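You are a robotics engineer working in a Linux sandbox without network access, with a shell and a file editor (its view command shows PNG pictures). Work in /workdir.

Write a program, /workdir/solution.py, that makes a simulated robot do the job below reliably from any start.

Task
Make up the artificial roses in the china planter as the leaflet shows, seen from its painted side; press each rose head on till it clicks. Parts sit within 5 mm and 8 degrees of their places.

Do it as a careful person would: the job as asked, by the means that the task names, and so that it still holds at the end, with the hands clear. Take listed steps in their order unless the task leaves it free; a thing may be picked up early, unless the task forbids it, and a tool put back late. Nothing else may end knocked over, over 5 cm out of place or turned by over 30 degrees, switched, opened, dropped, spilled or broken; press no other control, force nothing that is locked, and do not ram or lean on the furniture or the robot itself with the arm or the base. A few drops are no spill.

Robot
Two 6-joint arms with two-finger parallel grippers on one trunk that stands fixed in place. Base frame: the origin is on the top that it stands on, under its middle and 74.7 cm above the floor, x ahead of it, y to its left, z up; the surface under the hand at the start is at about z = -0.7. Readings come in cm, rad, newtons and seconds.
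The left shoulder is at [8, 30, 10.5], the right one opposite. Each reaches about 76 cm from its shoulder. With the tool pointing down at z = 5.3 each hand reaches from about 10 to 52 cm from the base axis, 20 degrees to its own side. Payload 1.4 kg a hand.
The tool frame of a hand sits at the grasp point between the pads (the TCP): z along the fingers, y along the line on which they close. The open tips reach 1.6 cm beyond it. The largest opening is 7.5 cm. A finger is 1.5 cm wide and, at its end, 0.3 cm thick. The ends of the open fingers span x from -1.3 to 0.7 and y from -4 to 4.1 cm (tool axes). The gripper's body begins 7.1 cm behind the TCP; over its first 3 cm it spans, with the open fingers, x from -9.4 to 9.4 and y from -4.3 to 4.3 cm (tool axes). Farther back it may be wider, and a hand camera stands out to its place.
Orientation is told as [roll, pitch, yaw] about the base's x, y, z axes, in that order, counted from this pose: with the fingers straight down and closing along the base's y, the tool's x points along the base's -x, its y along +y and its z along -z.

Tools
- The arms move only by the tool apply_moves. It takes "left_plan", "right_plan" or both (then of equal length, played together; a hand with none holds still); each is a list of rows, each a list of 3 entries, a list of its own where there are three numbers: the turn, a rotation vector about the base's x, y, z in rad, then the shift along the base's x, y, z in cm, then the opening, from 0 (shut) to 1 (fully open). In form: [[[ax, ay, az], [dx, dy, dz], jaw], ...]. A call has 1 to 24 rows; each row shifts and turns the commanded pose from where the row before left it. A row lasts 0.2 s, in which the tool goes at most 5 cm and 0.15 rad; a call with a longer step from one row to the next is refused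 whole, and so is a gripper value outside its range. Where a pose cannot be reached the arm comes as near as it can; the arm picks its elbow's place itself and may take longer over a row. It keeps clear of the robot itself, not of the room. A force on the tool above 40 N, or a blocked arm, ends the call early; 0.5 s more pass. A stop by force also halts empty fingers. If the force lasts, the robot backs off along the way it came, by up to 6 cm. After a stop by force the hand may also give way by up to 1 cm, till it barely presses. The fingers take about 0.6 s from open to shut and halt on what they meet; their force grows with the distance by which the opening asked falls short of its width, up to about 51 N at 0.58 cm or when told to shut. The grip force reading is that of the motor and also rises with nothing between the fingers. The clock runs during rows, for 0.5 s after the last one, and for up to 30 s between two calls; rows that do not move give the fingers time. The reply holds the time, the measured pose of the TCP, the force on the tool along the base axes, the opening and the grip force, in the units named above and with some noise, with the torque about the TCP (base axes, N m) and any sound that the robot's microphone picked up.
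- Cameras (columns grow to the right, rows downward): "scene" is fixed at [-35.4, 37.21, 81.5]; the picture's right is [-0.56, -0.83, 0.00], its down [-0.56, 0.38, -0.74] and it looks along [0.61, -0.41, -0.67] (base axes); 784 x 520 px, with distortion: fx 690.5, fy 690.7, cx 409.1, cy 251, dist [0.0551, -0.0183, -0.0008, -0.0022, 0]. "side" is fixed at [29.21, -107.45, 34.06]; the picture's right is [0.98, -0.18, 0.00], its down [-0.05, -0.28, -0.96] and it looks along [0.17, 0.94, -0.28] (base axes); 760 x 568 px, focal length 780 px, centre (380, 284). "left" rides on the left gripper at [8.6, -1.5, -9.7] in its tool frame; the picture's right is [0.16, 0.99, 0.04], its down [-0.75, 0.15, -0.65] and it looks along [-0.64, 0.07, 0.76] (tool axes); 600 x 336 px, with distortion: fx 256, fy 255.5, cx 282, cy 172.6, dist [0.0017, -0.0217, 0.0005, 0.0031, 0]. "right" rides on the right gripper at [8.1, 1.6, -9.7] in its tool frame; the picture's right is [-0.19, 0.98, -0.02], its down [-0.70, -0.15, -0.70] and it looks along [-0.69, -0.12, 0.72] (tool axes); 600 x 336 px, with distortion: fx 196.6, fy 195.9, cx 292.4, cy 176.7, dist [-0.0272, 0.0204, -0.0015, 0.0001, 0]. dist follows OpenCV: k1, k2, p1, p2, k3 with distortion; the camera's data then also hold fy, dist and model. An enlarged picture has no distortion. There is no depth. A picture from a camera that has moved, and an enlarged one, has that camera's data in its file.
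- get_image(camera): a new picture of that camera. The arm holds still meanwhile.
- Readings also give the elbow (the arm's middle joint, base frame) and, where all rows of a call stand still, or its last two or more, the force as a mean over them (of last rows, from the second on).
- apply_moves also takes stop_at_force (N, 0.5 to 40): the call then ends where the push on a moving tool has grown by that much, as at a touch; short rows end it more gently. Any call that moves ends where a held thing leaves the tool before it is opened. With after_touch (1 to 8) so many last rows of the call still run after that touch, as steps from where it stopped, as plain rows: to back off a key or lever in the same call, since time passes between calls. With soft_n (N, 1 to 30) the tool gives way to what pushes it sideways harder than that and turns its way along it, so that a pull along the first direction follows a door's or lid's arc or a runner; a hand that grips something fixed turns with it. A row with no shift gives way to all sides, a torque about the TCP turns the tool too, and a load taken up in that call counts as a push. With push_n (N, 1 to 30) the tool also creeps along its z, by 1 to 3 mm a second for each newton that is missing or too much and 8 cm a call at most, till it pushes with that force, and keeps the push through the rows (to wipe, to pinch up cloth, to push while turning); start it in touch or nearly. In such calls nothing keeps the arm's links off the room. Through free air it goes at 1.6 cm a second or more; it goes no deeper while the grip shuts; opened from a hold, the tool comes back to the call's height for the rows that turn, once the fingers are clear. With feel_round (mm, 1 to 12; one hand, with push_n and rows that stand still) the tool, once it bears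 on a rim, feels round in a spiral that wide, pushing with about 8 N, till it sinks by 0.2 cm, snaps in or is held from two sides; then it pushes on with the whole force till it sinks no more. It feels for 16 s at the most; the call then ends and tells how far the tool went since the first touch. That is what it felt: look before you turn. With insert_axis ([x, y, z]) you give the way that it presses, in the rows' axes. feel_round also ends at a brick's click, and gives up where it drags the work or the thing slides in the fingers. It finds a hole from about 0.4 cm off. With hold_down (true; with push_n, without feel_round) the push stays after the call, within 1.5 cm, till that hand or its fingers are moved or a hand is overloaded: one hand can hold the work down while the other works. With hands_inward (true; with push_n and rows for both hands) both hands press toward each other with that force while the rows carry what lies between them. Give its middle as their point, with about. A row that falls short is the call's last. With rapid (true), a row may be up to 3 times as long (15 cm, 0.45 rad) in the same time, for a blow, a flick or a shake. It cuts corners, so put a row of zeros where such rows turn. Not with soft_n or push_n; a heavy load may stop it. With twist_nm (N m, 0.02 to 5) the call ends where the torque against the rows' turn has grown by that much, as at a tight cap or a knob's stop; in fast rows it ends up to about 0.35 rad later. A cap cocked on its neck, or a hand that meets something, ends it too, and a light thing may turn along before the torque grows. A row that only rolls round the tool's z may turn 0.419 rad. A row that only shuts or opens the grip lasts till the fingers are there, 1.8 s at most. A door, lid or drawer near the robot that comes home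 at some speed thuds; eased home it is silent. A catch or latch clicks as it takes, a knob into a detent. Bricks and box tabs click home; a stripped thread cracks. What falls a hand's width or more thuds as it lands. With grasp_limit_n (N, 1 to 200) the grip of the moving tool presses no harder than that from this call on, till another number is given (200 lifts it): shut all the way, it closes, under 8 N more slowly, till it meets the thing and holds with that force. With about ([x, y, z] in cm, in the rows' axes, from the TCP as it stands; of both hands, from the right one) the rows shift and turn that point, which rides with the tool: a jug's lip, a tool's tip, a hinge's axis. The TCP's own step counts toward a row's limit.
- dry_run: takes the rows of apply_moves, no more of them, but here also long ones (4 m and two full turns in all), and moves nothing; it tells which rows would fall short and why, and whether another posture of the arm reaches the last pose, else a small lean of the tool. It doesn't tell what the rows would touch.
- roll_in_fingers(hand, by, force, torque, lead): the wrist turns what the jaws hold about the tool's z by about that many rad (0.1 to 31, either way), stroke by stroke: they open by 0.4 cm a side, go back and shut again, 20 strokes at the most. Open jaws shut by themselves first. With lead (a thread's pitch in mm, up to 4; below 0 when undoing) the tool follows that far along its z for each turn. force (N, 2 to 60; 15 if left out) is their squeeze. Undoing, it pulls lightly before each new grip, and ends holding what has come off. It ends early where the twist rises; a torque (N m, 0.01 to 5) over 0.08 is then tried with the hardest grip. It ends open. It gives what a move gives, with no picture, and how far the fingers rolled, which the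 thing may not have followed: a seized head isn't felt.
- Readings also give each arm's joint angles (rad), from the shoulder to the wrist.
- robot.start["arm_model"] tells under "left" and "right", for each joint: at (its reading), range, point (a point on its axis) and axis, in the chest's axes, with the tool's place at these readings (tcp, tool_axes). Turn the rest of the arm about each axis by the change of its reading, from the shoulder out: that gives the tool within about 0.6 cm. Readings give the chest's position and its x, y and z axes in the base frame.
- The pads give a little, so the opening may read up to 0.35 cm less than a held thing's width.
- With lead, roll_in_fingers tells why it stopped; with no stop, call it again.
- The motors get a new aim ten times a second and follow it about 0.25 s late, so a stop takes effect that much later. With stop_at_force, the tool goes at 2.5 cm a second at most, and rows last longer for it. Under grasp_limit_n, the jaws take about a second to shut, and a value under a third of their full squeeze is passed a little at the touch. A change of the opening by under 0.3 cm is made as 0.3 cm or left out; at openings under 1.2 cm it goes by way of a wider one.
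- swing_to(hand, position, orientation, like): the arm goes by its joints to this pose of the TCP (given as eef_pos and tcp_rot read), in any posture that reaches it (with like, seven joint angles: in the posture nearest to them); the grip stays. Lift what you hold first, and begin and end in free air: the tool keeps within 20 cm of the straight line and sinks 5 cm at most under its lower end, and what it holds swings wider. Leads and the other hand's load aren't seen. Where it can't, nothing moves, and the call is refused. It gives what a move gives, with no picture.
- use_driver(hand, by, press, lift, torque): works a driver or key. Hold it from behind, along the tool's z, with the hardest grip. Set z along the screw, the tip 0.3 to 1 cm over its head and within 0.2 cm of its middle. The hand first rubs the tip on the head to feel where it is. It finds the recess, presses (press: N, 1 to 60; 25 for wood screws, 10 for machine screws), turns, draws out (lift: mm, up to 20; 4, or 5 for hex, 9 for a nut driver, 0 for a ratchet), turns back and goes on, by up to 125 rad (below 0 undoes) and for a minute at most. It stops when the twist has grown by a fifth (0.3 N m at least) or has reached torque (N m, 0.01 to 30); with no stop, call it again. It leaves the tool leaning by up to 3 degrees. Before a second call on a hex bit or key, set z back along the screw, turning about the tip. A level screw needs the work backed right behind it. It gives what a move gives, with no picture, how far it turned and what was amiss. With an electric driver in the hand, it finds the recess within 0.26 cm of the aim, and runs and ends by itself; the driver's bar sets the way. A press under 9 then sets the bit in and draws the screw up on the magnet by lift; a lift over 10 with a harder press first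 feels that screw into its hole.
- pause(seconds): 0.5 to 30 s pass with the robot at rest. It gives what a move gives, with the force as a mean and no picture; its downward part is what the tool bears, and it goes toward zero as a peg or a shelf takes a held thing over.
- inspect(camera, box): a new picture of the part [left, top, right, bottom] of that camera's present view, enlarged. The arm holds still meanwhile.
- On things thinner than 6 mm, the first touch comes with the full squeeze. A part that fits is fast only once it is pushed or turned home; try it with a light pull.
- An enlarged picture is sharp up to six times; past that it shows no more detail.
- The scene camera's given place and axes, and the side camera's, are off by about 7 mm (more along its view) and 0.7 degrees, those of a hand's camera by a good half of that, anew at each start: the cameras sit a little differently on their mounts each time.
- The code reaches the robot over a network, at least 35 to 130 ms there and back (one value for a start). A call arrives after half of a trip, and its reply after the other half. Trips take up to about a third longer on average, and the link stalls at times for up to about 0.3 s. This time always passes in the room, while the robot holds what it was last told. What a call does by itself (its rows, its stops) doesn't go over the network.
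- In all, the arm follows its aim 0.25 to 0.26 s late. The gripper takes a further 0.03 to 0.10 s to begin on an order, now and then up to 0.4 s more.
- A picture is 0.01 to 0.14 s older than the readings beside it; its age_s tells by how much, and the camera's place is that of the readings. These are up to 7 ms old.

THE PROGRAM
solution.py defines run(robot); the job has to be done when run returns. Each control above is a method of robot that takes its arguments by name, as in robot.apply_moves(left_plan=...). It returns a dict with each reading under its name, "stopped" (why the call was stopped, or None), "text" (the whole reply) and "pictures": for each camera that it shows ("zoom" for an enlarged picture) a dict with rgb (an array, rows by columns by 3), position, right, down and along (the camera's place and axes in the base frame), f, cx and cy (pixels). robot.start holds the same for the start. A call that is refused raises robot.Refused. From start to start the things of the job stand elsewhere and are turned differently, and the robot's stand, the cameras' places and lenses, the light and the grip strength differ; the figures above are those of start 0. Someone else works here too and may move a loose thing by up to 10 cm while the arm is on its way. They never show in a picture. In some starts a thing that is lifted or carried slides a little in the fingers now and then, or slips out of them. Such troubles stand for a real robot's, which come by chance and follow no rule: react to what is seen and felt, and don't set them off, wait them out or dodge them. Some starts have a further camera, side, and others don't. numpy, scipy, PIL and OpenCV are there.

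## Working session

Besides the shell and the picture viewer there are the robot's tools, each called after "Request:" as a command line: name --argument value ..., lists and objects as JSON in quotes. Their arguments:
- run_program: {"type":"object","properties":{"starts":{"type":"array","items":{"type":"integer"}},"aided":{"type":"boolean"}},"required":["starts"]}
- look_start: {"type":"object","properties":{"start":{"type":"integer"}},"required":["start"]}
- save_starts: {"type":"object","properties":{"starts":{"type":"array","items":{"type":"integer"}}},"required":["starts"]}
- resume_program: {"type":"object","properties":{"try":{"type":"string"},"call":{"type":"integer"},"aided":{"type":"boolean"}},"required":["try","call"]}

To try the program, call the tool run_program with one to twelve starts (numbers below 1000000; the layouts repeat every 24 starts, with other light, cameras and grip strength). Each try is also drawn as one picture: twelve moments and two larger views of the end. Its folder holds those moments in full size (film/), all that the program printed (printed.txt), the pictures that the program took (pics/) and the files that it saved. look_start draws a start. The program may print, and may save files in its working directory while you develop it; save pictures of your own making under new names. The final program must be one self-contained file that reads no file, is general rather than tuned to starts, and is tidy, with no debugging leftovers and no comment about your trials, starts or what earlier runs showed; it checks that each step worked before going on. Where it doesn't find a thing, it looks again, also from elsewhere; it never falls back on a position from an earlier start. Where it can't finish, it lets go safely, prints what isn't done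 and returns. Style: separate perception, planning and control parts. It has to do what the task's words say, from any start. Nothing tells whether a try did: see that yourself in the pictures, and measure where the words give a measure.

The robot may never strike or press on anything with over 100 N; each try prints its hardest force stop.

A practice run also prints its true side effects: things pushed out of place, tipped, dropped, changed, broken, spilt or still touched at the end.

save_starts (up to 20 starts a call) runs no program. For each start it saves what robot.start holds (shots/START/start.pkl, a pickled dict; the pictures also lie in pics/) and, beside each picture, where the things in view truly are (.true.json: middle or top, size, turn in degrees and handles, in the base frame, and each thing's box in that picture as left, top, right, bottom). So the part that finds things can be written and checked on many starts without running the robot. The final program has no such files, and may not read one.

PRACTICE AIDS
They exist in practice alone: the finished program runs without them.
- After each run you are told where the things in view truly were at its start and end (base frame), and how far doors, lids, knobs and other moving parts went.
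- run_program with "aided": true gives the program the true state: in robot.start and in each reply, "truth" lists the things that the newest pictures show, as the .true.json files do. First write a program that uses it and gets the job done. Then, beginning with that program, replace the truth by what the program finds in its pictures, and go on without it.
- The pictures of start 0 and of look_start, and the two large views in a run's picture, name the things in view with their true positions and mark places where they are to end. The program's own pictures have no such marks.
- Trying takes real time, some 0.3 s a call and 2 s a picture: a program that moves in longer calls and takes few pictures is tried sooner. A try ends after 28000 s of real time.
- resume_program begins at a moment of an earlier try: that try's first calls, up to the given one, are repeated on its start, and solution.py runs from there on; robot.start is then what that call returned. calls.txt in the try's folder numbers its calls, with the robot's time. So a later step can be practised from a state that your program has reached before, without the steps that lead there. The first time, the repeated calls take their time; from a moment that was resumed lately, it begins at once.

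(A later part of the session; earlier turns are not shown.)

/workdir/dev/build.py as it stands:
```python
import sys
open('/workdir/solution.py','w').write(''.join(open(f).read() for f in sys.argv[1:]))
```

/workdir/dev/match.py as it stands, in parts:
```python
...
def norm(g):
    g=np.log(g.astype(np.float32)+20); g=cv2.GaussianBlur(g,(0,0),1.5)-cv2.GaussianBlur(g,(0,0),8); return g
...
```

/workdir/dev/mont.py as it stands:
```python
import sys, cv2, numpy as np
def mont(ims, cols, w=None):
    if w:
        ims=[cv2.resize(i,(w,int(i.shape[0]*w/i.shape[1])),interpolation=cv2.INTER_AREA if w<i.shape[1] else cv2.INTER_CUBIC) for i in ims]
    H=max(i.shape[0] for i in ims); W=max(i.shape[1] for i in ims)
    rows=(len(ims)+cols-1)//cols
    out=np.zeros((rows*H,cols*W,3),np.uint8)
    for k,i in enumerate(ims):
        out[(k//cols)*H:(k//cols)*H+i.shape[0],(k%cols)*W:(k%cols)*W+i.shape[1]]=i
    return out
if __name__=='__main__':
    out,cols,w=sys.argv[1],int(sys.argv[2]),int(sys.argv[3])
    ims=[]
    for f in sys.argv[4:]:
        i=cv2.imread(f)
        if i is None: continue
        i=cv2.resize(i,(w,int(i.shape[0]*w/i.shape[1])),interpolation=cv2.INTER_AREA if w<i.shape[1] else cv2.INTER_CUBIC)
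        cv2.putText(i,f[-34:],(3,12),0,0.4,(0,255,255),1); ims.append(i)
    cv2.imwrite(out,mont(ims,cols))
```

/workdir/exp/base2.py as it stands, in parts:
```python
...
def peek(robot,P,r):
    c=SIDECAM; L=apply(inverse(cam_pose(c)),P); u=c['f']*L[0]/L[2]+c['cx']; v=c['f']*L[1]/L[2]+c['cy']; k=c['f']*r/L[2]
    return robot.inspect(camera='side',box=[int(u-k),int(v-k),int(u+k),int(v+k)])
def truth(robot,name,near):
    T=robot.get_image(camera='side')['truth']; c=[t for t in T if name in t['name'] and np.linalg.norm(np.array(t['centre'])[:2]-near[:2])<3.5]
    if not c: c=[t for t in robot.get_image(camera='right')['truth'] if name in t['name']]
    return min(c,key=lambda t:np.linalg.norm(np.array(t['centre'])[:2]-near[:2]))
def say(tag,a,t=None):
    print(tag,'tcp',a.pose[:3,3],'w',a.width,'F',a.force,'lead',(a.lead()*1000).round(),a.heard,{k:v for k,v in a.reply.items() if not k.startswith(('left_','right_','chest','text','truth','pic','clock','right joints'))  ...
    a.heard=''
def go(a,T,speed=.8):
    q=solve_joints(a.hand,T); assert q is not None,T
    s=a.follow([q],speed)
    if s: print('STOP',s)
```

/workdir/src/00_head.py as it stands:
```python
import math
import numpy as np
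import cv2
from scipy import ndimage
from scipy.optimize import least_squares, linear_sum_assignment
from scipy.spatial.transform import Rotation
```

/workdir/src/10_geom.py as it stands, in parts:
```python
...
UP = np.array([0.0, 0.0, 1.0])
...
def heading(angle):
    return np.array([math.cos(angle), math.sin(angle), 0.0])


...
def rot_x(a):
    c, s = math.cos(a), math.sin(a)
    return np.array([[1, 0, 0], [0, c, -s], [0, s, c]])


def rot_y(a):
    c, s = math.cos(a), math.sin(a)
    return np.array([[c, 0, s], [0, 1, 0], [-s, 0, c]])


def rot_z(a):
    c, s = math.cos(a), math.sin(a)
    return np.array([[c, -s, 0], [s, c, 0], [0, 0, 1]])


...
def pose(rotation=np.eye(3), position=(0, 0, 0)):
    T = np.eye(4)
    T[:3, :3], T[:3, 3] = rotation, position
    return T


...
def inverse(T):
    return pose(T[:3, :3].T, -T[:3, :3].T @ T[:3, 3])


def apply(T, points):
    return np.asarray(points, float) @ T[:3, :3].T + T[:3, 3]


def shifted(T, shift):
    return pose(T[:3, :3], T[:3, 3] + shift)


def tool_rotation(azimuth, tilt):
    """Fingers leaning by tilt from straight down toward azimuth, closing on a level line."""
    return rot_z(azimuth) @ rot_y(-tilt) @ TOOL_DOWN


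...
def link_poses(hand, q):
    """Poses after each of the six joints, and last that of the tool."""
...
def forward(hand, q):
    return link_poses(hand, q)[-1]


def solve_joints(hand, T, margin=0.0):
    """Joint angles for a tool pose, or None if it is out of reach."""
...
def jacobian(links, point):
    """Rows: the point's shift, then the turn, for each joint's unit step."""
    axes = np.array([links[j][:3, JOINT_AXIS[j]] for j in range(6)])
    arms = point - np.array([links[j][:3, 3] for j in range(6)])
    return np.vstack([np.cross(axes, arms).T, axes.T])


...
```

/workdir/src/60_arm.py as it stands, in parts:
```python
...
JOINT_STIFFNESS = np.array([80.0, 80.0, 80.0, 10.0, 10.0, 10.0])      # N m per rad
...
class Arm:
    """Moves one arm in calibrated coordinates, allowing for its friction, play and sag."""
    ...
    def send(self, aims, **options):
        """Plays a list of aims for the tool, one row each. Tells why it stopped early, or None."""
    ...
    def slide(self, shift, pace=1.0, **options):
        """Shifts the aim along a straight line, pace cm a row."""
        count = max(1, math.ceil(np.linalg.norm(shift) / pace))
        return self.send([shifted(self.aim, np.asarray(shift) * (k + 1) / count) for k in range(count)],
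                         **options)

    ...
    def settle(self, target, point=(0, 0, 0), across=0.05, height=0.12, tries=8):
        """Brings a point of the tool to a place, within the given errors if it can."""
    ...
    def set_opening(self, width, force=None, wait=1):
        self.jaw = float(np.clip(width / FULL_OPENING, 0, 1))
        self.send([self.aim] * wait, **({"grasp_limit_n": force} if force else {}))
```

View /workdir/runs/014_start0/film.png

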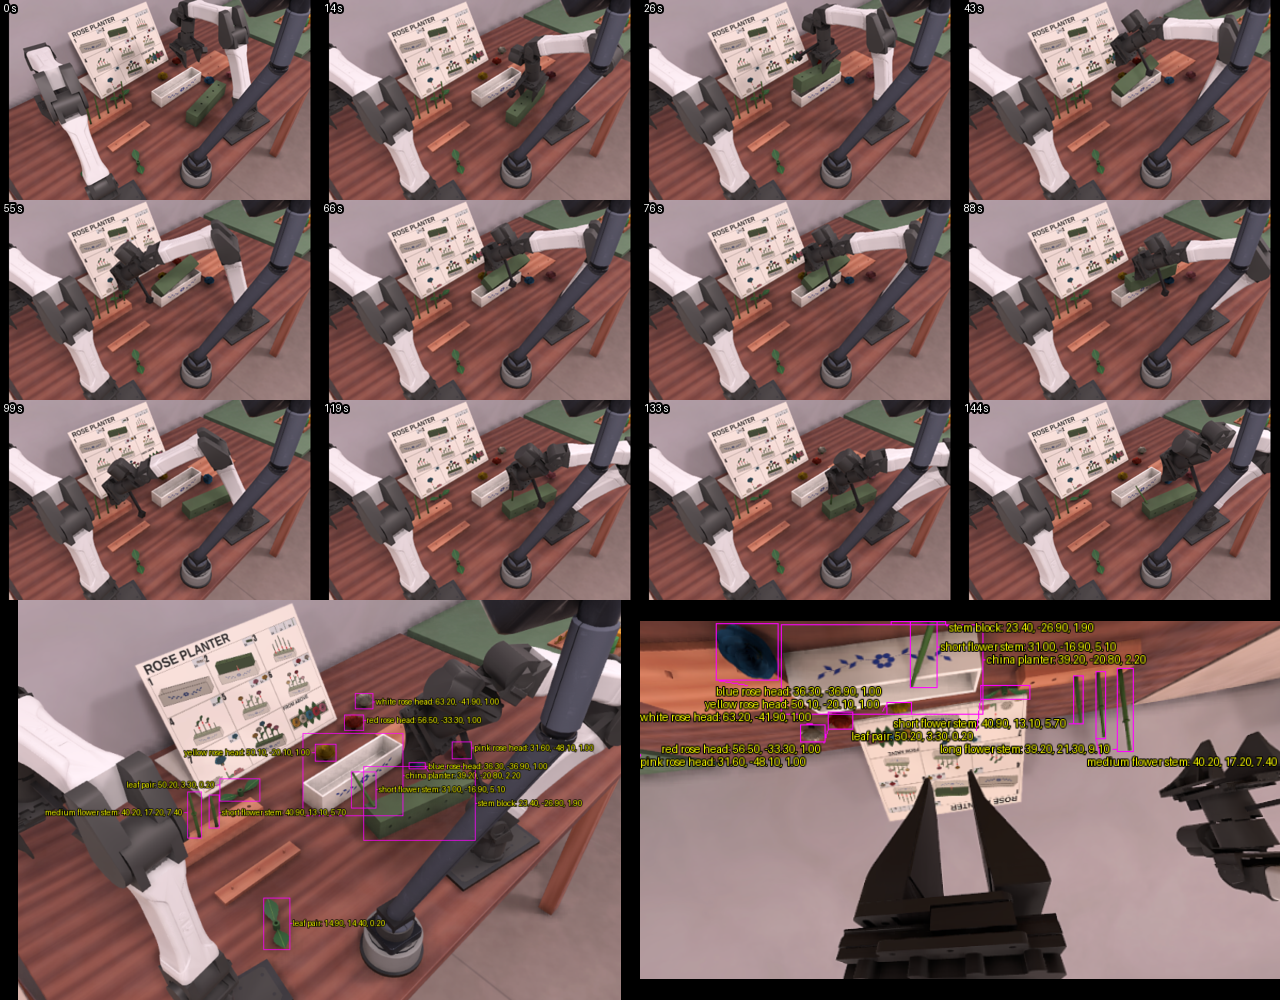

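```bash
cd /workdir && cat > exp/e8.py <<'EOF'
def run(robot):
    l=Arm(robot,'left'); a=Arm(robot,'right'); a.offsets=np.array([3.4,-1.6,10.3,-16.2,3.7,-16.7])/1000
    go(l,pose(tool_rotation(0.2,0.3),[36,40,20]))
    B=np.array([23,-24.7,5.0]); R=tool_rotation(np.radians(-71),0.2)
    go(a,pose(R,B+UP*8)); a.slide(-UP*7); a.settle(B); a.set_opening(0,40,4); say('grip',a,truth(robot,'block',B))
    G=inverse(a.pose)@pose(rot_z(np.radians(-71)),truth(robot,'block',B)['centre'])
    a.slide(UP*11)
    PL=pose(rot_z(np.radians(-81)),[39.2,-20.8,5.0]); P=PL[:3,3]; s=-1; corner=np.array([12.55,s*2.55,-3.05+.7])
    def T(tilt,roll,bx,by,z):
        Rb=rot_y(tilt)@rot_x(-s*roll); return PL@pose(Rb,np.array([12.55-bx,s*(2.55-by),z])-Rb@corner)@inverse(G)
    pt=apply(G,corner)
    go(a,T(.12,.3,.7,.6,3),.5); a.settle(apply(T(.12,.3,.7,.6,1.5),pt),pt,.15,.3); say('over',a,truth(robot,'block',P))
    a.settle(apply(T(.12,.3,.7,.6,0),pt),pt,.2,.2); say('down',a)
    a.settle(apply(T(.12,.3,-.3,-.3,0),pt),pt,.2,.2,1); say('wall',a,truth(robot,'block',P));peek(robot,P,14)
    go(a,T(.12,0,-.3,-.35,-.5),.3); say('unroll',a,truth(robot,'block',P));peek(robot,P,14)
    go(a,T(0,0,-.4,0,-1.0),.3); say('level',a,truth(robot,'block',P));peek(robot,P,14)
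    go(a,T(0,0,0,0,-2.0),.3); say('level',a,truth(robot,'block',P))
    for i in range(6):
        a.slide(-UP*.8,.4); say('down',a)
        if a.force[2]>6: break
    a.set_opening(7.5,None,3); say('open',a,truth(robot,'block',P)); print(truth(robot,'china',P)); peek(robot,P,7); a.slide(UP*10)
    go(a,pose(tool_rotation(0.1,0.0),P+UP*9+heading(0)*4))
    robot.inspect(camera='right',box=[100,0,500,200])
EOF
python3 dev/build.py src/00_head.py src/10_geom.py src/60_arm.py exp/base2.py exp/e8.py
```

```text
(no output)
```

Request:
run_program --starts '[0]' --aided true

```text
start 0: the program crashed; ended at 39 s after 37 calls; force stops 0; side effects: none; picture: runs/015_start0/film.png
truly, at the start (base frame, cm): china planter middle [39.2, -20.8, 2.2], turned -81.0 degrees; stem block middle [23.0, -24.7, 2.4], turned -71.0 degrees; short flower stem middle [40.9, 13.1, 5.7], turned -80.0 degrees; medium flower stem middle [42.4, 5.0, 7.4], turned -80.0 degrees; leaf pair middle [50.2, 3.3, 0.2], turned -171.0 degrees; long flower stem middle [39.2, 21.3, 9.1], turned -80.0 degrees; leaf pair middle [14.9, 14.4, 0.2], turned 76.0 degrees; medium flower stem middle [40.2, 17.2, 7.4], turned -80.0 degrees; leaf pair middle [24.5, 30.1, 0.2], turned -115.0 degrees; short flower stem middle [41.6, 9.1, 5.7], turned -80.0 degrees; yellow rose head middle [50.1, -20.1, 1.0], turned 112.0 degrees; white rose head middle [63.2, -41.9, 1.0], turned 136.0 degrees; blue rose head middle [34.6, -36.6, 1.0], turned 9.0 degrees; red rose head middle [56.5, -33.3, 1.0], turned 170.0 degrees; pink rose head middle [31.6, -48.1, 1.0], turned -133.0 degrees; rose planter leaflet middle [67.7, -8.5, 13.1], turned -79.0 degrees
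truly, at the end (base frame, cm): china planter middle [39.2, -20.8, 2.2], turned -81.0 degrees; stem block middle [39.2, -20.8, 3.4], turned -80.0 degrees; short flower stem middle [40.9, 13.1, 5.7], turned -80.0 degrees; medium flower stem middle [42.4, 5.0, 7.4], turned -80.0 degrees; leaf pair middle [50.2, 3.3, 0.2], turned -171.0 degrees; long flower stem middle [39.2, 21.3, 9.1], turned -80.0 degrees; leaf pair middle [14.9, 14.4, 0.2], turned 76.0 degrees; medium flower stem middle [40.2, 17.2, 7.4], turned -80.0 degrees; leaf pair middle [24.5, 30.1, 0.2], turned -115.0 degrees; short flower stem middle [41.6, 9.1, 5.7], turned -80.0 degrees; yellow rose head middle [50.1, -20.1, 1.0], turned 112.0 degrees; white rose head middle [63.2, -41.9, 1.0], turned 136.0 degrees; blue rose head middle [34.6, -36.6, 1.0], turned 9.0 degrees; red rose head middle [56.5, -33.3, 1.0], turned 170.0 degrees; pink rose head middle [31.6, -48.1, 1.0], turned -133.0 degrees; rose planter leaflet middle [67.7, -8.5, 13.1], turned -79.0 degrees
grip tcp [ 23.02 -24.7    4.97] w 5.11 F [-1.   0.5 -0.3] lead [  2. -12.  -1.   7.   8.   4.]  {} ([23.1, -24.7, 2.4], -71.0, 0, [-0.7, 5.5])
over tcp [ 38.06 -20.92  13.23] w 5.11 F [-1.6 -0.7 -1.7] lead [ -1.   1. -16.   5. -12.  -1.]  {} ([38.8, -20.7, 11.0], -81.0, 18, [6.0, 15.9])
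down tcp [ 38.06 -20.92  11.78] w 5.11 F [0.1 0.6 0.9] lead [  0.   4.   7. -18. -12.  -0.]  {} 
wall tcp [ 37.62 -21.84  11.72] w 5.11 F [2.  0.7 0.2] lead [ -9. -18.  11.  -5.  -9.  -6.]  {} ([38.4, -21.5, 9.5], -80.0, 18, [4.4, 14.5])
unroll tcp [ 39.04 -21.58  10.98] w 5.11 F [-2.4 -0.2 -2.9] lead [ -5.  11. -11.  18.  -0.  -6.]  {} ([39.1, -21.3, 8.6], -80.0, 7, [4.0, 13.2])
level tcp [ 39.14 -20.96   9.42] w 5.11 F [ 0.8  1.1 -0.2] lead [ 4.  8.  8. -7. 23.  8.]  {} ([39.2, -21.0, 7.0], -81.0, 2, [3.6, 10.5])
level tcp [ 39.06 -20.75   8.38] w 5.11 F [-0.1 -0.1  1.3] lead [ 6. 12.  1. -2. 18. 11.]  {} ([39.1, -20.8, 6.0], -81.0, 1, [2.6, 9.4])
down tcp [ 39.07 -20.8    7.55] w 5.11 F [ 0.4 -0.3 -0.1] lead [ 4. 12. -0. -1. 11.  9.]  {} 
down tcp [ 39.06 -20.74   6.77] w 5.11 F [0.2 0.1 0. ] lead [ 2. 10.  3. -5. 11.  6.]  {} 
down tcp [ 39.04 -20.75   6.18] w 5.11 F [1.3 0.4 2.9] lead [  3.  14.   6. -10.  11.   7.]  {} 
down tcp [ 39.04 -20.74   6.16] w 5.11 F [ 0.3 -0.5  8.8] lead [  3.  21.  30. -39.  11.   7.]  {} 
open tcp [ 39.09 -20.73   6.21] w 7.49 F [0.  0.5 0.7] lead [  5.  22.  31. -39.  11.   7.]  {} ([39.2, -20.8, 3.4], -80.0, 0, [0.3, 6.4])
{'name': 'china planter', 'centre': [39.2, -20.8, 2.2], 'size': [26.5, 6.5, 5.7], 'yaw': -81.0, 'tilt': 0, 'foot_top_z': [-0.7, 5.0]}
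Traceback (most recent call last):
  File "solution.py", line 350, in run
    go(a,pose(tool_rotation(0.1,0.0),P+UP*9+heading(0)*4))
    ~~^^^^^^^^^^^^^^^^^^^^^^^^^^^^^^^^^^^^^^^^^^^^^^^^^^^^
  File "solution.py", line 326, in go
    q=solve_joints(a.hand,T); assert q is not None,T
                                     ^^^^^^^^^^^^^
AssertionError: [[ -1.   -0.1   0.   43.2]
 [ -0.1   1.    0.  -20.8]
 [  0.    0.   -1.   14. ]
 [  0.    0.    0.    1. ]]
```

```bash
cd /workdir && cat > exp/e9.py <<'EOF'
def run(robot):
    l=Arm(robot,'left'); a=Arm(robot,'right'); a.offsets=np.array([3.4,-1.6,10.3,-16.2,3.7,-16.7])/1000
    P=np.array([39.2,-20.8,5.0]); a.aim=forward('right',a.read+np.array([5,-10,-12,10,11,7])/1000)
    go(a,pose(tool_rotation(0.2,0.3),P+UP*11)); robot.inspect(camera='right',box=[100,0,500,200])
    for S,name,k in ((np.array([42.4,5.0,6.8]),'medium',-1),(np.array([41.6,9.1,6.8]),'short',-2)):
        R=tool_rotation(0.5,0.85); back=-heading(.5)*4
        a.jaw=.35; go(a,pose(R,[33,-12,20])); go(a,pose(R,S+back+UP*6)); go(a,pose(R,S+back)); a.slide(-back); a.settle(S); a.set_opening(0,40,4); say('grip',a,truth(robot,name,S))
        a.slide(UP*6); t=truth(robot,name,S); say('lift',a,t); a.slide(back+UP*4)
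        H=np.r_[(P+heading(np.radians(-80.5))*k*4.95)[:2],13.9]
        go(a,pose(tool_rotation(0.3,0.85),H+UP*2+back)); go(a,pose(tool_rotation(0.3,0.85),H+UP)); a.settle(H); t=truth(robot,name,H); say('over',a,t); a.settle(a.pose[:3,3]+np.r_[(H-t['centre'])[:2],0]); peek(robot,H-UP*6.5,2.5); robot.inspect(camera='right',box=[200,0,340,100])
        p=a.pose[:3,3]
        for i in range(11):
            if i<3: a.settle(p-UP*.4*(i+1),tries=2)
            else: a.slide(-UP*.7,.35)
            say('down',a)
            if a.force[2]>6: break
        say('in',a,truth(robot,name,H))
        a.set_opening(2.5,None,3); say('open',a,truth(robot,name,H)); a.slide(-heading(.3)*6+UP*4); a.slide(UP*10,2); peek(robot,H-UP*3,8)
EOF
python3 dev/build.py src/00_head.py src/10_geom.py src/60_arm.py exp/base2.py exp/e9.py
```

```text
(no output)
```

Request:
resume_program --try "015_start0" --call 37 --aided true

```text
start 0: the program ran to its end; ended at 143 s after 103 calls; force stops 0; side effects: none; picture: runs/016_start0/film.png
truly, at the start (base frame, cm): china planter middle [39.2, -20.8, 2.2], turned -81.0 degrees; stem block middle [23.0, -24.7, 2.4], turned -71.0 degrees; short flower stem middle [40.9, 13.1, 5.7], turned -80.0 degrees; medium flower stem middle [42.4, 5.0, 7.4], turned -80.0 degrees; leaf pair middle [50.2, 3.3, 0.2], turned -171.0 degrees; long flower stem middle [39.2, 21.3, 9.1], turned -80.0 degrees; leaf pair middle [14.9, 14.4, 0.2], turned 76.0 degrees; medium flower stem middle [40.2, 17.2, 7.4], turned -80.0 degrees; leaf pair middle [24.5, 30.1, 0.2], turned -115.0 degrees; short flower stem middle [41.6, 9.1, 5.7], turned -80.0 degrees; yellow rose head middle [50.1, -20.1, 1.0], turned 112.0 degrees; white rose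 head middle [63.2, -41.9, 1.0], turned 136.0 degrees; blue rose head middle [34.6, -36.6, 1.0], turned 9.0 degrees; red rose head middle [56.5, -33.3, 1.0], turned 170.0 degrees; pink rose head middle [31.6, -48.1, 1.0], turned -133.0 degrees; rose planter leaflet middle [67.7, -8.5, 13.1], turned -79.0 degrees
truly, at the end (base frame, cm): china planter middle [39.2, -20.8, 2.2], turned -81.0 degrees; stem block middle [39.1, -20.8, 3.4], turned -81.0 degrees; short flower stem middle [40.9, 13.1, 5.7], turned -80.0 degrees; medium flower stem middle [38.4, -15.9, 7.8], turned -92.0 degrees; leaf pair middle [50.2, 3.3, 0.2], turned -171.0 degrees; long flower stem middle [39.2, 21.3, 9.1], turned -80.0 degrees; leaf pair middle [14.9, 14.4, 0.2], turned 76.0 degrees; medium flower stem middle [40.2, 17.2, 7.4], turned -80.0 degrees; leaf pair middle [24.5, 30.1, 0.2], turned -115.0 degrees; short flower stem middle [37.5, -11.1, 6.1], turned -91.0 degrees; yellow rose head middle [50.1, -20.1, 1.0], turned 112.0 degrees; white rose head middle [63.2, -41.9, 1.0], turned 136.0 degrees; blue rose head middle [34.6, -36.6, 1.0], turned 9.0 degrees; red rose head middle [56.5, -33.3, 1.0], turned 170.0 degrees; pink rose head middle [31.6, -48.1, 1.0], turned -133.0 degrees; rose planter leaflet middle [67.7, -8.5, 13.1], turned -79.0 degrees
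14.  -2.  -4.   5. -31.  -7.]  {} 
down tcp [ 38.61 -15.95   9.14] w 0.79 F [-0.6 -0.3  0.5] lead [-17.  -2.  -5.   6. -34.  -8.]  {} 
down tcp [ 38.64 -15.95   8.48] w 0.79 F [-0.1  0.   1.1] lead [-16.  -3.  -4.   7. -34.  -8.]  {} 
down tcp [ 38.67 -15.94   7.72] w 0.79 F [-0.3  0.3  0.4] lead [-17.  -7.  -4.  10. -35.  -9.]  {} 
down tcp [ 38.71 -15.89   7.33] w 0.79 F [-1.1 -1.   3.3] lead [-15.  -4.   7.  -3. -32.  -7.]  {} 
in tcp [ 38.71 -15.89   7.33] w 0.79 F [-1.1 -1.   3.3] lead [-15.  -4.   7.  -3. -32.  -7.]  {} ([38.6, -15.8, 8.0], -91.0, 1, [0.5, 15.5])
open tcp [ 38.83 -15.91   7.33] w 2.48 F [0.2 0.6 1.2] lead [-17.  -5.   3.   9. -38.  -9.]  {} ([38.6, -15.9, 7.8], -91.0, 0, [0.3, 15.3])
grip tcp [41.71  9.12  6.88] w 0.58 F [-0.5 -0.9  0.8] lead [ -8.   0.  -8.  10. -27.  -3.]  {} ([41.6, 9.1, 5.7], -80.0, 1, [-0.1, 11.6])
lift tcp [41.8   9.27 10.97] w 0.54 F [-0.6 -0.5 -1.2] lead [ -8. -32. -16.  17. -24.  -4.]  {} ([41.6, 9.2, 9.8], -80.0, 2, [4.0, 15.6])
over tcp [ 37.54 -10.98  13.91] w 0.54 F [0.9 0.9 0. ] lead [ -2. -22.  -3.  10. -18.   1.]  {} ([37.3, -11.1, 12.7], -91.0, 2, [6.9, 18.6])
down tcp [ 37.72 -10.89  13.52] w 0.54 F [-0.9 -0.5 -1.1] lead [-13.  -3. -24.  17. -30. -10.]  {} 
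down tcp [ 37.76 -10.91  13.17] w 0.54 F [ 0.2 -0.1  1.3] lead [-16.  -5.   3.  -4. -33. -13.]  {} 
down tcp [ 37.8  -10.87  12.6 ] w 0.54 F [1.  0.7 0.3] lead [-12. -29.   4.  15. -29. -10.]  {} 
down tcp [ 37.69 -10.96  12.06] w 0.54 F [1.1 1.5 0.9] lead [-13. -25.   9.   4. -31. -11.]  {} 
down tcp [ 37.66 -10.99  11.49] w 0.54 F [0.4 1.3 0.1] lead [-13. -19.   7.   6. -31. -10.]  {} 
down tcp [ 37.61 -11.02  10.93] w 0.54 F [-0.2  0.4  1. ] lead [-14. -13.   4.   9. -31. -11.]  {} 
down tcp [ 37.6  -11.04  10.59] w 0.54 F [-0.4  1.   0.8] lead [-14.  -7.  11.  -1. -32. -12.]  {} 
down tcp [ 37.59 -11.05   9.83] w 0.54 F [0.3 0.1 0.8] lead [-15.  -7.   9.   2. -31. -11.]  {} 
down tcp [ 37.59 -11.06   9.12] w 0.54 F [ 0.6 -0.5  1.3] lead [-13.  -9.  10.   1. -31.  -9.]  {} 
down tcp [ 37.59 -11.06   8.45] w 0.54 F [0.4 0.9 1.2] lead [-13.  -7.   9.   3. -30. -10.]  {} 
down tcp [ 37.58 -11.08   7.64] w 0.54 F [-0.8  0.5  1.8] lead [-13.  -9.   5.   8. -33. -10.]  {} 
in tcp [ 37.58 -11.08   7.64] w 0.54 F [-0.8  0.5  1.8] lead [-13.  -9.   5.   8. -33. -10.]  {} ([37.4, -11.0, 6.5], -91.0, 1, [0.6, 12.3])
open tcp [ 37.45 -11.12   7.38] w 2.45 F [0.1 0.1 0.7] lead [-12. -11.  -1.  10. -28. -10.]  {} ([37.5, -11.1, 6.1], -91.0, 0, [0.3, 11.9])
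```

```bash
cd /workdir && tail -2 runs/016_start0/calls.txt && cat > exp/e10.py <<'EOF'
def run(robot):
    a=Arm(robot,'right'); a.offsets=np.array([3.4,-1.6,10.3,-16.2,3.7,-16.7])/1000
    a.aim=forward('right',a.read+np.array([0,-10,-12,10,0,0])/1000)
    L=np.array([50.2,3.3,0.55]); pt=np.array([0,0,.9]); R=tool_rotation(np.radians(9),0.6)
    at=lambda R,p:pose(R,p-R@pt)
    a.jaw=.4; go(a,at(R,np.array([33,-8,22]))); go(a,at(R,np.array([48,-2,19]))); go(a,at(R,L+UP*5)); robot.inspect(camera='right',box=[180,0,360,110]); a.settle(L+UP*2,pt,.1,.3); a.settle(L,pt,.1); a.set_opening(0,20,5); say('grip',a,truth(robot,'leaf pair',L))
    a.slide(UP*8);  say('lift',a,truth(robot,'leaf pair',L)); go(a,at(R,np.array([46,-3,19])))
    H=np.array([38.4,-15.9,15.3+1.25+.5]); go(a,at(R,H+UP*2)); a.settle(H,pt); t=truth(robot,'leaf pair',H); say('over',a,t); p=H+np.r_[(H-t['centre'])[:2],0]; a.settle(p,pt); say('over',a,truth(robot,'leaf pair',H)); peek(robot,H-UP,3); robot.inspect(camera='right',box=[200,80,400,240])
    for i in range(9):
        if i<4: a.settle(p-UP*.3*(i+1),pt,tries=2)
        else: a.slide(-UP*.9,.35)
        say('down',a,truth(robot,'leaf pair',H))
        if i==2: peek(robot,H-UP,3)
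        if a.force[2]>6: break
    a.set_opening(3,None,3); say('open',a,truth(robot,'leaf pair',H)); peek(robot,H-UP*5,5); a.slide(UP*10,1)
    L=np.array([50.1,-20.1,1.6]); pt=np.array([0,0,.6]); R=tool_rotation(np.radians(9),0.4)
    a.jaw=.9; go(a,at(R,L+UP*12+[0,-8,0])); go(a,at(R,L+UP*6)); robot.inspect(camera='right',box=[180,0,360,110]); a.settle(L+UP*2,pt,.1,.3); a.settle(L,pt,.1); a.set_opening(0,20,5); say('grip',a,truth(robot,'yellow',L)); peek(robot,L,4)
    a.slide(UP*8);  say('lift',a,truth(robot,'yellow',L)); go(a,at(R,np.array([44,-27,16]))); go(a,at(R,np.array([27,-27,17]))); go(a,at(R,np.array([25,-12,17])))
    H=np.array([37.5,-11.1,11.9+2.3+.5]); go(a,at(R,H+UP*2+[-4,1,0])); go(a,at(R,H+UP*1)); a.settle(H,pt); t=truth(robot,'yellow',H); say('over',a,t); p=H+np.r_[(H-t['centre'])[:2],0]; a.settle(p,pt); say('over',a,truth(robot,'yellow',H)); peek(robot,H-UP*2,3); robot.inspect(camera='right',box=[200,60,400,220])
    for i in range(14):
        if i<4: a.settle(p-UP*.3*(i+1),pt,tries=2)
        else: a.slide(-UP*.5,.35)
        say('down',a,truth(robot,'yellow',H))
        if i==2: robot.inspect(camera='right',box=[200,60,400,220])
        if a.force[2]>26: break
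    robot.inspect(camera='right',box=[200,60,400,220])
EOF
python3 dev/build.py src/00_head.py src/10_geom.py src/60_arm.py exp/base2.py exp/e10.py
```

```text
139 143.1 s apply_moves
140 143.1 s inspect
```

Request:
resume_program --try "016_start0" --call 140 --aided true

```text
start 0: the program ran to its end; ended at 268 s after 156 calls; force stops 0; side effects: fl yellow is still touched; picture: runs/017_start0/film.png
truly, at the start (base frame, cm): china planter middle [39.2, -20.8, 2.2], turned -81.0 degrees; stem block middle [23.0, -24.7, 2.4], turned -71.0 degrees; short flower stem middle [40.9, 13.1, 5.7], turned -80.0 degrees; medium flower stem middle [42.4, 5.0, 7.4], turned -80.0 degrees; leaf pair middle [50.2, 3.3, 0.2], turned -171.0 degrees; long flower stem middle [39.2, 21.3, 9.1], turned -80.0 degrees; leaf pair middle [14.9, 14.4, 0.2], turned 76.0 degrees; medium flower stem middle [40.2, 17.2, 7.4], turned -80.0 degrees; leaf pair middle [24.5, 30.1, 0.2], turned -115.0 degrees; short flower stem middle [41.6, 9.1, 5.7], turned -80.0 degrees; yellow rose head middle [50.1, -20.1, 1.0], turned 112.0 degrees; white rose head middle [63.2, -41.9, 1.0], turned 136.0 degrees; blue rose head middle [34.6, -36.6, 1.0], turned 9.0 degrees; red rose head middle [56.5, -33.3, 1.0], turned 170.0 degrees; pink rose head middle [31.6, -48.1, 1.0], turned -133.0 degrees; rose planter leaflet middle [67.7, -8.5, 13.1], turned -79.0 degrees
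truly, at the end (base frame, cm): china planter middle [39.2, -20.8, 2.2], turned -81.0 degrees; stem block middle [39.3, -20.8, 3.5], turned -81.0 degrees; short flower stem middle [40.9, 13.1, 5.7], turned -80.0 degrees; medium flower stem middle [38.5, -15.9, 7.8], turned -92.0 degrees; leaf pair middle [50.2, 3.3, 0.2], turned -171.0 degrees; long flower stem middle [39.2, 21.3, 9.1], turned -80.0 degrees; leaf pair middle [14.9, 14.4, 0.2], turned 76.0 degrees; medium flower stem middle [40.2, 17.2, 7.4], turned -80.0 degrees; leaf pair middle [24.5, 30.1, 0.2], turned -115.0 degrees; short flower stem middle [37.9, -10.9, 6.1], turned -93.0 degrees; yellow rose head middle [38.2, -10.7, 12.6], turned 113.0 degrees; white rose head middle [63.2, -41.9, 1.0], turned 136.0 degrees; blue rose head middle [34.6, -36.6, 1.0], turned 9.0 degrees; red rose head middle [56.5, -33.3, 1.0], turned 170.0 degrees; pink rose head middle [31.6, -48.1, 1.0], turned -133.0 degrees; rose planter leaflet middle [67.7, -8.5, 13.1], turned -79.0 degrees
.   0.]  {} ([50.1, -20.0, 1.0], 112.0, 0, [-0.7, 2.8])
lift tcp [ 49.96 -20.03   8.77] w 3.53 F [-0.4 -0.5 -1.1] lead [ -4. -44.   6.  -3.  -1.   0.]  {} ([50.0, -20.0, 8.1], 112.0, 1, [6.3, 9.9])
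over tcp [ 37.26 -11.11  15.36] w 4.54 F [-0.5  0.  -1.6] lead [-10. -23.   1.  -1. -11.  -8.]  {} ([37.2, -11.0, 14.5], 112.0, 1, [12.7, 16.3])
over tcp [ 37.6  -11.21  15.34] w 4.54 F [0.2 1.1 0.9] lead [-10. -20.  25. -20. -12.  -8.]  {} ([37.6, -11.1, 14.5], 112.0, 1, [12.7, 16.3])
down tcp [ 37.68 -11.14  14.35] w 4.54 F [-0.9 -1.  -1.5] lead [ -5. -15.   4. -21. -11.  -2.]  {} ([37.6, -11.1, 13.5], 112.0, 1, [11.7, 15.3])
down tcp [ 37.63 -11.13  14.15] w 4.54 F [ 0.6  0.  -0.4] lead [ -8. -41.  17. -12. -11.  -5.]  {} ([37.6, -11.1, 13.3], 112.0, 1, [11.5, 15.1])
down tcp [ 37.61 -11.2   13.84] w 4.54 F [1.1 1.  0.4] lead [ -6. -40.  24. -21. -12.  -4.]  {} ([37.6, -11.2, 13.0], 112.0, 1, [11.2, 14.8])
down tcp [ 37.59 -11.16  13.84] w 4.54 F [ 0.5  0.2 -0.6] lead [ -7. -31.   9. -15. -12.  -4.]  {} ([37.6, -11.2, 13.0], 112.0, 1, [11.2, 14.8])
down tcp [ 37.73 -11.07  13.68] w 4.54 F [1.2 1.1 0.4] lead [ -8. -32.  24. -21. -12.  -5.]  {} ([37.7, -11.1, 12.9], 112.0, 1, [11.1, 14.7])
down tcp [ 37.84 -11.    13.64] w 4.54 F [0.6 0.9 4. ] lead [ -7. -29.  36. -27. -11.  -5.]  {} ([37.8, -11.0, 12.8], 112.0, 1, [11.0, 14.6])
down tcp [ 38.06 -10.87  13.53] w 4.54 F [0.8 1.  4. ] lead [ -7. -23.  41. -19. -12.  -5.]  {} ([38.1, -10.8, 12.8], 112.0, 2, [10.9, 14.6])
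down tcp [ 38.05 -10.9   13.46] w 4.54 F [0.4 0.8 6.2] lead [ -6. -11.  41. -18. -10.  -3.]  {} ([38.1, -10.8, 12.7], 112.0, 2, [10.9, 14.6])
down tcp [ 38.08 -10.87  13.36] w 4.54 F [-0.4 -0.2  7.2] lead [ -7.  -3.  44. -20. -11.  -5.]  {} ([38.1, -10.8, 12.6], 112.0, 3, [10.8, 14.5])
down tcp [ 38.09 -10.87  13.33] w 4.54 F [-0.3 -0.5 10.7] lead [ -7.   4.  53. -28. -11.  -5.]  {} ([38.1, -10.8, 12.6], 112.0, 3, [10.8, 14.5])
down tcp [ 38.08 -10.87  13.3 ] w 4.54 F [-0.9  0.7 10.5] lead [ -6.  16.  55. -29. -11.  -3.]  {} ([38.2, -10.8, 12.6], 112.0, 3, [10.8, 14.5])
down tcp [ 38.14 -10.85  13.23] w 4.54 F [-2.2 -0.7 14. ] lead [ -7.  21.  65. -37. -12.  -1.]  {} ([38.2, -10.7, 12.6], 112.0, 3, [10.8, 14.5])
down tcp [ 38.14 -10.87  13.21] w 4.54 F [-2.8 -0.4 16. ] lead [ -7.  34.  66. -38. -13.  -0.]  {} ([38.2, -10.7, 12.6], 112.0, 2, [10.8, 14.5])
down tcp [ 38.18 -10.85  13.17] w 4.54 F [-3.9 -1.7 17.5] lead [ -7.  43.  71. -42. -12.   1.]  {} ([38.2, -10.7, 12.6], 113.0, 2, [10.8, 14.4])
```

```bash
cd /workdir && cut -c1-220 runs/017_start0/printed.txt | grep -v ^down | head -9; ls runs/017_start0/pics/*zoom*png; python3 dev/mont.py /tmp/m.png 4 400 runs/017_start0/pics/*zoom*png
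```

```text
grip tcp [49.97  3.43  2.07] w 0.0 F [-1.  -0.7 -0.1] lead [ -3. -27.  57. -43.   5.  -3.]  {} ([50.2, 3.3, 0.2], -171.0, 0, [-0.7, 1.2])
lift tcp [50.12  3.55 10.08] w 0.0 F [-4.9 -4.3 -2.6] lead [ -3. -35.  70. -43.   5.  -2.]  {} ([50.2, 3.3, 0.2], -171.0, 0, [-0.7, 1.2])
over tcp [ 37.91 -15.9   17.79] w 0.0 F [-2.5 -0.7 -2.1] lead [ -9. -13.   1. -14. -13.  -9.]  {} ([50.2, 3.3, 0.2], -171.0, 0, [-0.7, 1.2])
over tcp [ 26.14 -34.76  17.57] w 0.0 F [-0.4  0.9 -0.9] lead [-34.   0. -25.  21. -30. -21.]  {} ([50.2, 3.3, 0.2], -171.0, 0, [-0.7, 1.2])
open tcp [ 26.03 -34.79  12.1 ] w 2.99 F [-0.2 -0.9  0.6] lead [-31. -15.   1.   2. -29. -21.]  {} ([50.2, 3.3, 0.2], -171.0, 0, [-0.7, 1.2])
grip tcp [ 49.93 -20.03   1.73] w 3.56 F [3.1 1.  0.1] lead [ -4. -36.  30. -19.   1.   0.]  {} ([50.1, -20.0, 1.0], 112.0, 0, [-0.7, 2.8])
lift tcp [ 49.96 -20.03   8.77] w 3.53 F [-0.4 -0.5 -1.1] lead [ -4. -44.   6.  -3.  -1.   0.]  {} ([50.0, -20.0, 8.1], 112.0, 1, [6.3, 9.9])
over tcp [ 37.26 -11.11  15.36] w 4.54 F [-0.5  0.  -1.6] lead [-10. -23.   1.  -1. -11.  -8.]  {} ([37.2, -11.0, 14.5], 112.0, 1, [12.7, 16.3])
over tcp [ 37.6  -11.21  15.34] w 4.54 F [0.2 1.1 0.9] lead [-10. -20.  25. -20. -12.  -8.]  {} ([37.6, -11.1, 14.5], 112.0, 1, [12.7, 16.3])
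runs/017_start0/pics/166_zoom.png
runs/017_start0/pics/170_zoom.png
runs/017_start0/pics/217_zoom.png
runs/017_start0/pics/218_zoom.png
runs/017_start0/pics/232_zoom.png
runs/017_start0/pics/256_zoom.png
runs/017_start0/pics/260_zoom.png
runs/017_start0/pics/281_zoom.png
runs/017_start0/pics/297_zoom.png
runs/017_start0/pics/298_zoom.png
runs/017_start0/pics/308_zoom.png
runs/017_start0/pics/333_zoom.png
```

View /tmp/m.png

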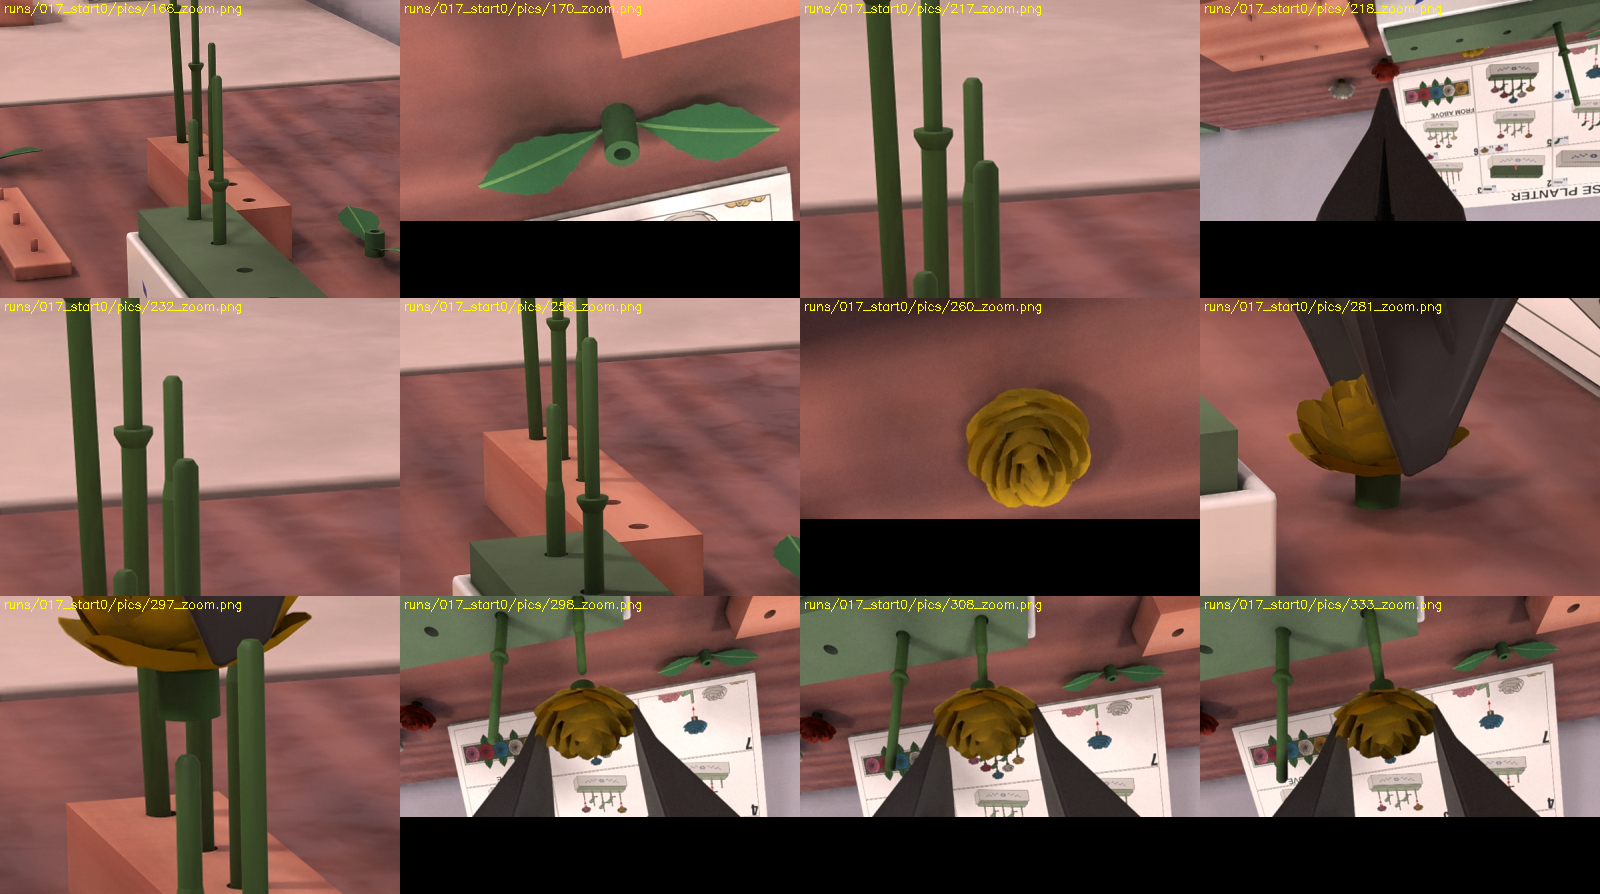

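```bash
cd /workdir && grep -n inspect runs/017_start0/calls.txt | tail -5 && cat > exp/e11.py <<'EOF'
def run(robot):
    a=Arm(robot,'right'); a.offsets=np.array([3.4,-1.6,10.3,-16.2,3.7,-16.7])/1000; a.jaw=0
    a.aim=forward('right',a.read+np.array([0,-10,14,-12,0,0])/1000)
    T0=forward('right',a.read); H=T0[:3,3]; I=np.zeros(6)
    for F in (3,5,8,11,14,17,20,23,26,29,32,35,20,8,0):
        T=shifted(T0,UP*(forward('right',a.read)[2,3]-T0[2,3])); q=solve_joints('right',T)
        J=jacobian(link_poses('right',q),apply(T,[0,0,.6]))
        I+=.6*(q-a.read)
        s=a.send([forward('right',q+I-J[2]*F/100/JOINT_STIFFNESS)]*3)
        say(f'{F}',a,truth(robot,'yellow',H))
        if s: break
    robot.inspect(camera='right',box=[200,60,400,220]); peek(robot,H-UP*2,3)
    a.slide(UP*3); say('pull',a,truth(robot,'short',H)); print(a.reply['text'][:900])
EOF
python3 dev/build.py src/00_head.py src/10_geom.py src/60_arm.py exp/base2.py exp/e11.py
```

```text
246:246 234.0 s inspect
261:261 250.0 s inspect
262:262 250.1 s inspect
272:272 255.5 s inspect
296:296 268.3 s inspect
```

Request:
resume_program --try "017_start0" --call 272 --aided true

```text
start 0: the program ran to its end; ended at 272 s after 26 calls; force stops 1, the hardest at 47 N; side effects: fl yellow is still touched; picture: runs/018_start0/film.png
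truly, at the start (base frame, cm): china planter middle [39.2, -20.8, 2.2], turned -81.0 degrees; stem block middle [23.0, -24.7, 2.4], turned -71.0 degrees; short flower stem middle [40.9, 13.1, 5.7], turned -80.0 degrees; medium flower stem middle [42.4, 5.0, 7.4], turned -80.0 degrees; leaf pair middle [50.2, 3.3, 0.2], turned -171.0 degrees; long flower stem middle [39.2, 21.3, 9.1], turned -80.0 degrees; leaf pair middle [14.9, 14.4, 0.2], turned 76.0 degrees; medium flower stem middle [40.2, 17.2, 7.4], turned -80.0 degrees; leaf pair middle [24.5, 30.1, 0.2], turned -115.0 degrees; short flower stem middle [41.6, 9.1, 5.7], turned -80.0 degrees; yellow rose head middle [50.1, -20.1, 1.0], turned 112.0 degrees; white rose head middle [63.2, -41.9, 1.0], turned 136.0 degrees; blue rose head middle [34.6, -36.6, 1.0], turned 9.0 degrees; red rose head middle [56.5, -33.3, 1.0], turned 170.0 degrees; pink rose head middle [31.6, -48.1, 1.0], turned -133.0 degrees; rose planter leaflet middle [67.7, -8.5, 13.1], turned -79.0 degrees
truly, at the end (base frame, cm): china planter middle [39.2, -20.9, 2.2], turned -81.0 degrees; stem block middle [39.2, -20.9, 3.4], turned -80.0 degrees; short flower stem middle [40.9, 13.1, 5.7], turned -80.0 degrees; medium flower stem middle [38.4, -16.0, 7.8], turned -93.0 degrees; leaf pair middle [50.2, 3.3, 0.2], turned -171.0 degrees; long flower stem middle [39.2, 21.3, 9.1], turned -80.0 degrees; leaf pair middle [14.9, 14.4, 0.2], turned 76.0 degrees; medium flower stem middle [40.2, 17.2, 7.4], turned -80.0 degrees; leaf pair middle [24.5, 30.1, 0.2], turned -115.0 degrees; short flower stem middle [37.4, -11.3, 8.5], turned -93.0 degrees; yellow rose head middle [37.2, -11.5, 15.1], turned 114.0 degrees; white rose head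 middle [63.2, -41.9, 1.0], turned 136.0 degrees; blue rose head middle [34.6, -36.6, 1.0], turned 9.0 degrees; red rose head middle [56.5, -33.3, 1.0], turned 170.0 degrees; pink rose head middle [31.6, -48.1, 1.0], turned -133.0 degrees; rose planter leaflet middle [67.7, -8.5, 13.1], turned -79.0 degrees
 tcp [ 37.54 -11.11  13.38] w 4.54 F [1.2 0.3 8.2] lead [ 0. 43. 43. 36.  5.  1.] snap {'heard': 'snap'} ([37.5, -11.0, 12.7], 112.0, 1, [10.9, 14.5])
14 tcp [ 37.56 -11.09  13.33] w 4.54 F [ 0.   0.4 13.3] lead [ 0. 53. 62. 43.  6.  1.]  {} ([37.6, -10.9, 12.7], 112.0, 1, [10.9, 14.4])
17 tcp [ 37.48 -11.14  13.26] w 4.54 F [-0.3 -1.4 14.5] lead [ 1. 74. 64. 62.  8.  0.]  {} ([37.5, -11.0, 12.7], 112.0, 1, [10.9, 14.4])
20 tcp [ 37.46 -11.16  13.25] w 4.54 F [-0.8 -0.4 17.2] lead [ 1. 89. 74. 73.  8. -0.]  {} ([37.5, -11.0, 12.6], 112.0, 1, [10.9, 14.4])
23 tcp [ 37.38 -11.2   13.15] w 4.54 F [-0.8 -0.8 20.5] lead [  1. 103.  82.  83.   9.  -2.]  {} ([37.5, -11.0, 12.6], 112.0, 1, [10.9, 14.4])
26 tcp [ 37.38 -11.33  12.73] w 4.54 F [ 0.4  0.6 22.1] lead [  1. 109.  91.  91.   3.  -1.]  {} ([37.6, -11.1, 12.6], 112.0, 0, [10.9, 14.4])
29 tcp [ 37.64 -11.2   12.39] w 4.54 F [-0.8  0.  24.6] lead [  1. 121. 108. 106.  -2.  -1.]  {} ([37.9, -10.9, 12.6], 112.0, 2, [10.8, 14.4])
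32 tcp [ 35.87 -12.33   7.78] w 4.03 F [-0.5  0.9  2.7] lead [ 0. -0.  0. -0.  0.  0.]  {'stopped': 'stopped in row 3 (right hand): the force on the tool passed its limit at 47 N (the readings are from after the stop); the commanded pose is now the measured one', 'stops so far': '1, the hardest at 47 N', 'stopped in row 3 (right hand)': 'the force on the tool passed its limit at 47 N (the readings are from after the stop); the commanded pose is now the measured one'} ([37.3, -11.5, 12.7], 114.0, 3, [10.9, 14.6])
pull tcp [ 35.76 -12.4   10.11] w 4.03 F [-0.7 -0.5 -2.4] lead [ -1.  -6. -17.  11.   0.   0.]  {'stops so far': '1, the hardest at 47 N'} ([37.4, -11.3, 8.5], -93.0, 2, [2.7, 14.3])
clock: 271.8
left_eef_pos: [36.18, 40.05, 20.17]
left_tcp_rot: [0.009, -0.298, 0.204]
left_wrist_force: [0.2, 0.4, -1.1]
left_moment: [0.03, 0.02, -0.01]
left_gripper_width: 7.49
left_finger_force: 0.0
left_joint angles: [-0.319, 0.112, 0.0, 1.389, 1.344, 1.545, -0.112]
left_elbow: [10.7, 31.58, 36.7]
right_eef_pos: [35.79, -12.34, 10.66]
right_tcp_rot: [-0.086, -0.218, 0.164]
right_wrist_force: [-0.7, -0.5, -2.4]
right_moment: [0.03, -0.04, -0.01]
right_gripper_width: 4.03
right_finger_force: 17.5
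right_joint angles: [0.564, 0.283, 0.0, 1.559, 1.133, 1.733, 0.396]
right_elbow: [13.89, -24.99, 35.89]
right joints allow a turn about the tool's z of: [1.571, -2.618]
chest position: [0.0, 0.01, 10.5]
chest axes: [[1.0, 0.0, 0.0], [0.0, 1.0, 0.0], [0.0, 0.0, 1.0]]
stops so far: 1, the hardest at 47 N
```

```bash
cd /workdir && cut -c1-220 runs/018_start0/printed.txt | head -4; cat > exp/e10.py <<'EOF'
def run(robot):
    a=Arm(robot,'left'); a.offsets=np.array([2.5,8.1,-0.8,5.2,-3.2,20.8])/1000
    r=Arm(robot,'right'); go(r,pose(tool_rotation(0,.5),[35,-40,22]))
    L=np.array([24.5,30.1,0.55]); pt=np.array([0,0,.9]); R=tool_rotation(np.radians(-25),0.55)
    at=lambda R,p:pose(R,p-R@pt)
    tl=lambda :[t for t in robot.get_image(camera='left')['truth'] if 'leaf pair' in t['name'] and np.linalg.norm(np.array(t['centre'])-a.pose[:3,3])<8][0]
    a.jaw=.4; go(a,at(R,L+UP*5)); robot.inspect(camera='left',box=[180,0,360,110]); a.settle(L+UP*2,pt,.1,.3); a.settle(L,pt,.1); robot.inspect(camera='left',box=[200,60,400,220]);a.set_opening(0,20,5); say('grip',a,tl());robot.inspect(camera='left',box=[200,60,400,220])
    a.slide(UP*8);  say('lift',a,tl()); go(a,at(R,np.array([28,22,19])))
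    H=np.array([40.2,17.2,14.9+1.25+.5]); go(a,at(R,H+UP*2+[-8,-2,0])); go(a,at(R,H+UP*2)); a.settle(H,pt); t=tl(); say('over',a,t); p=H+np.r_[(H-t['centre'])[:2],0]; a.settle(p,pt); say('over',a,tl()); peek(robot,H-UP,3); robot.inspect(camera='left',box=[200,60,400,220])
    for i in range(9):
        if i<4: a.settle(p-UP*.3*(i+1),pt,tries=2)
        else: a.slide(-UP*.9,.35)
        say('down',a,tl())
        if i==2: peek(robot,H-UP,3)
        if a.force[2]>6: break
    robot.inspect(camera='left',box=[200,60,400,300])
    a.set_opening(3,None,3); say('open',a,tl()); peek(robot,H-UP*5,5); a.slide(UP*10,1); peek(robot,H-UP*5,5)
EOF
python3 dev/build.py src/00_head.py src/10_geom.py src/60_arm.py exp/base2.py exp/e10.py
```

```text
3 tcp [ 37.41 -11.3   13.75] w 4.54 F [-0.9 -0.2  0.9] lead [ 1. 13.  8.  6. -0.  1.]  {} ([37.3, -11.2, 13.0], 112.0, 2, [11.1, 14.8])
5 tcp [ 37.5  -11.17  13.63] w 4.54 F [-0.8 -0.3  2. ] lead [ 2. 20. 18. 13.  3.  3.]  {} ([37.5, -11.1, 12.8], 112.0, 1, [11.0, 14.6])
8 tcp [ 37.49 -11.19  13.59] w 4.54 F [0.7 0.7 4.6] lead [ 0. 31. 36. 18.  2.  3.]  {} ([37.4, -11.1, 12.8], 112.0, 1, [11.0, 14.6])
11 tcp [ 37.54 -11.11  13.38] w 4.54 F [1.2 0.3 8.2] lead [ 0. 43. 43. 36.  5.  1.] snap {'heard': 'snap'} ([37.5, -11.0, 12.7], 112.0, 1, [10.9, 14.5])
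```

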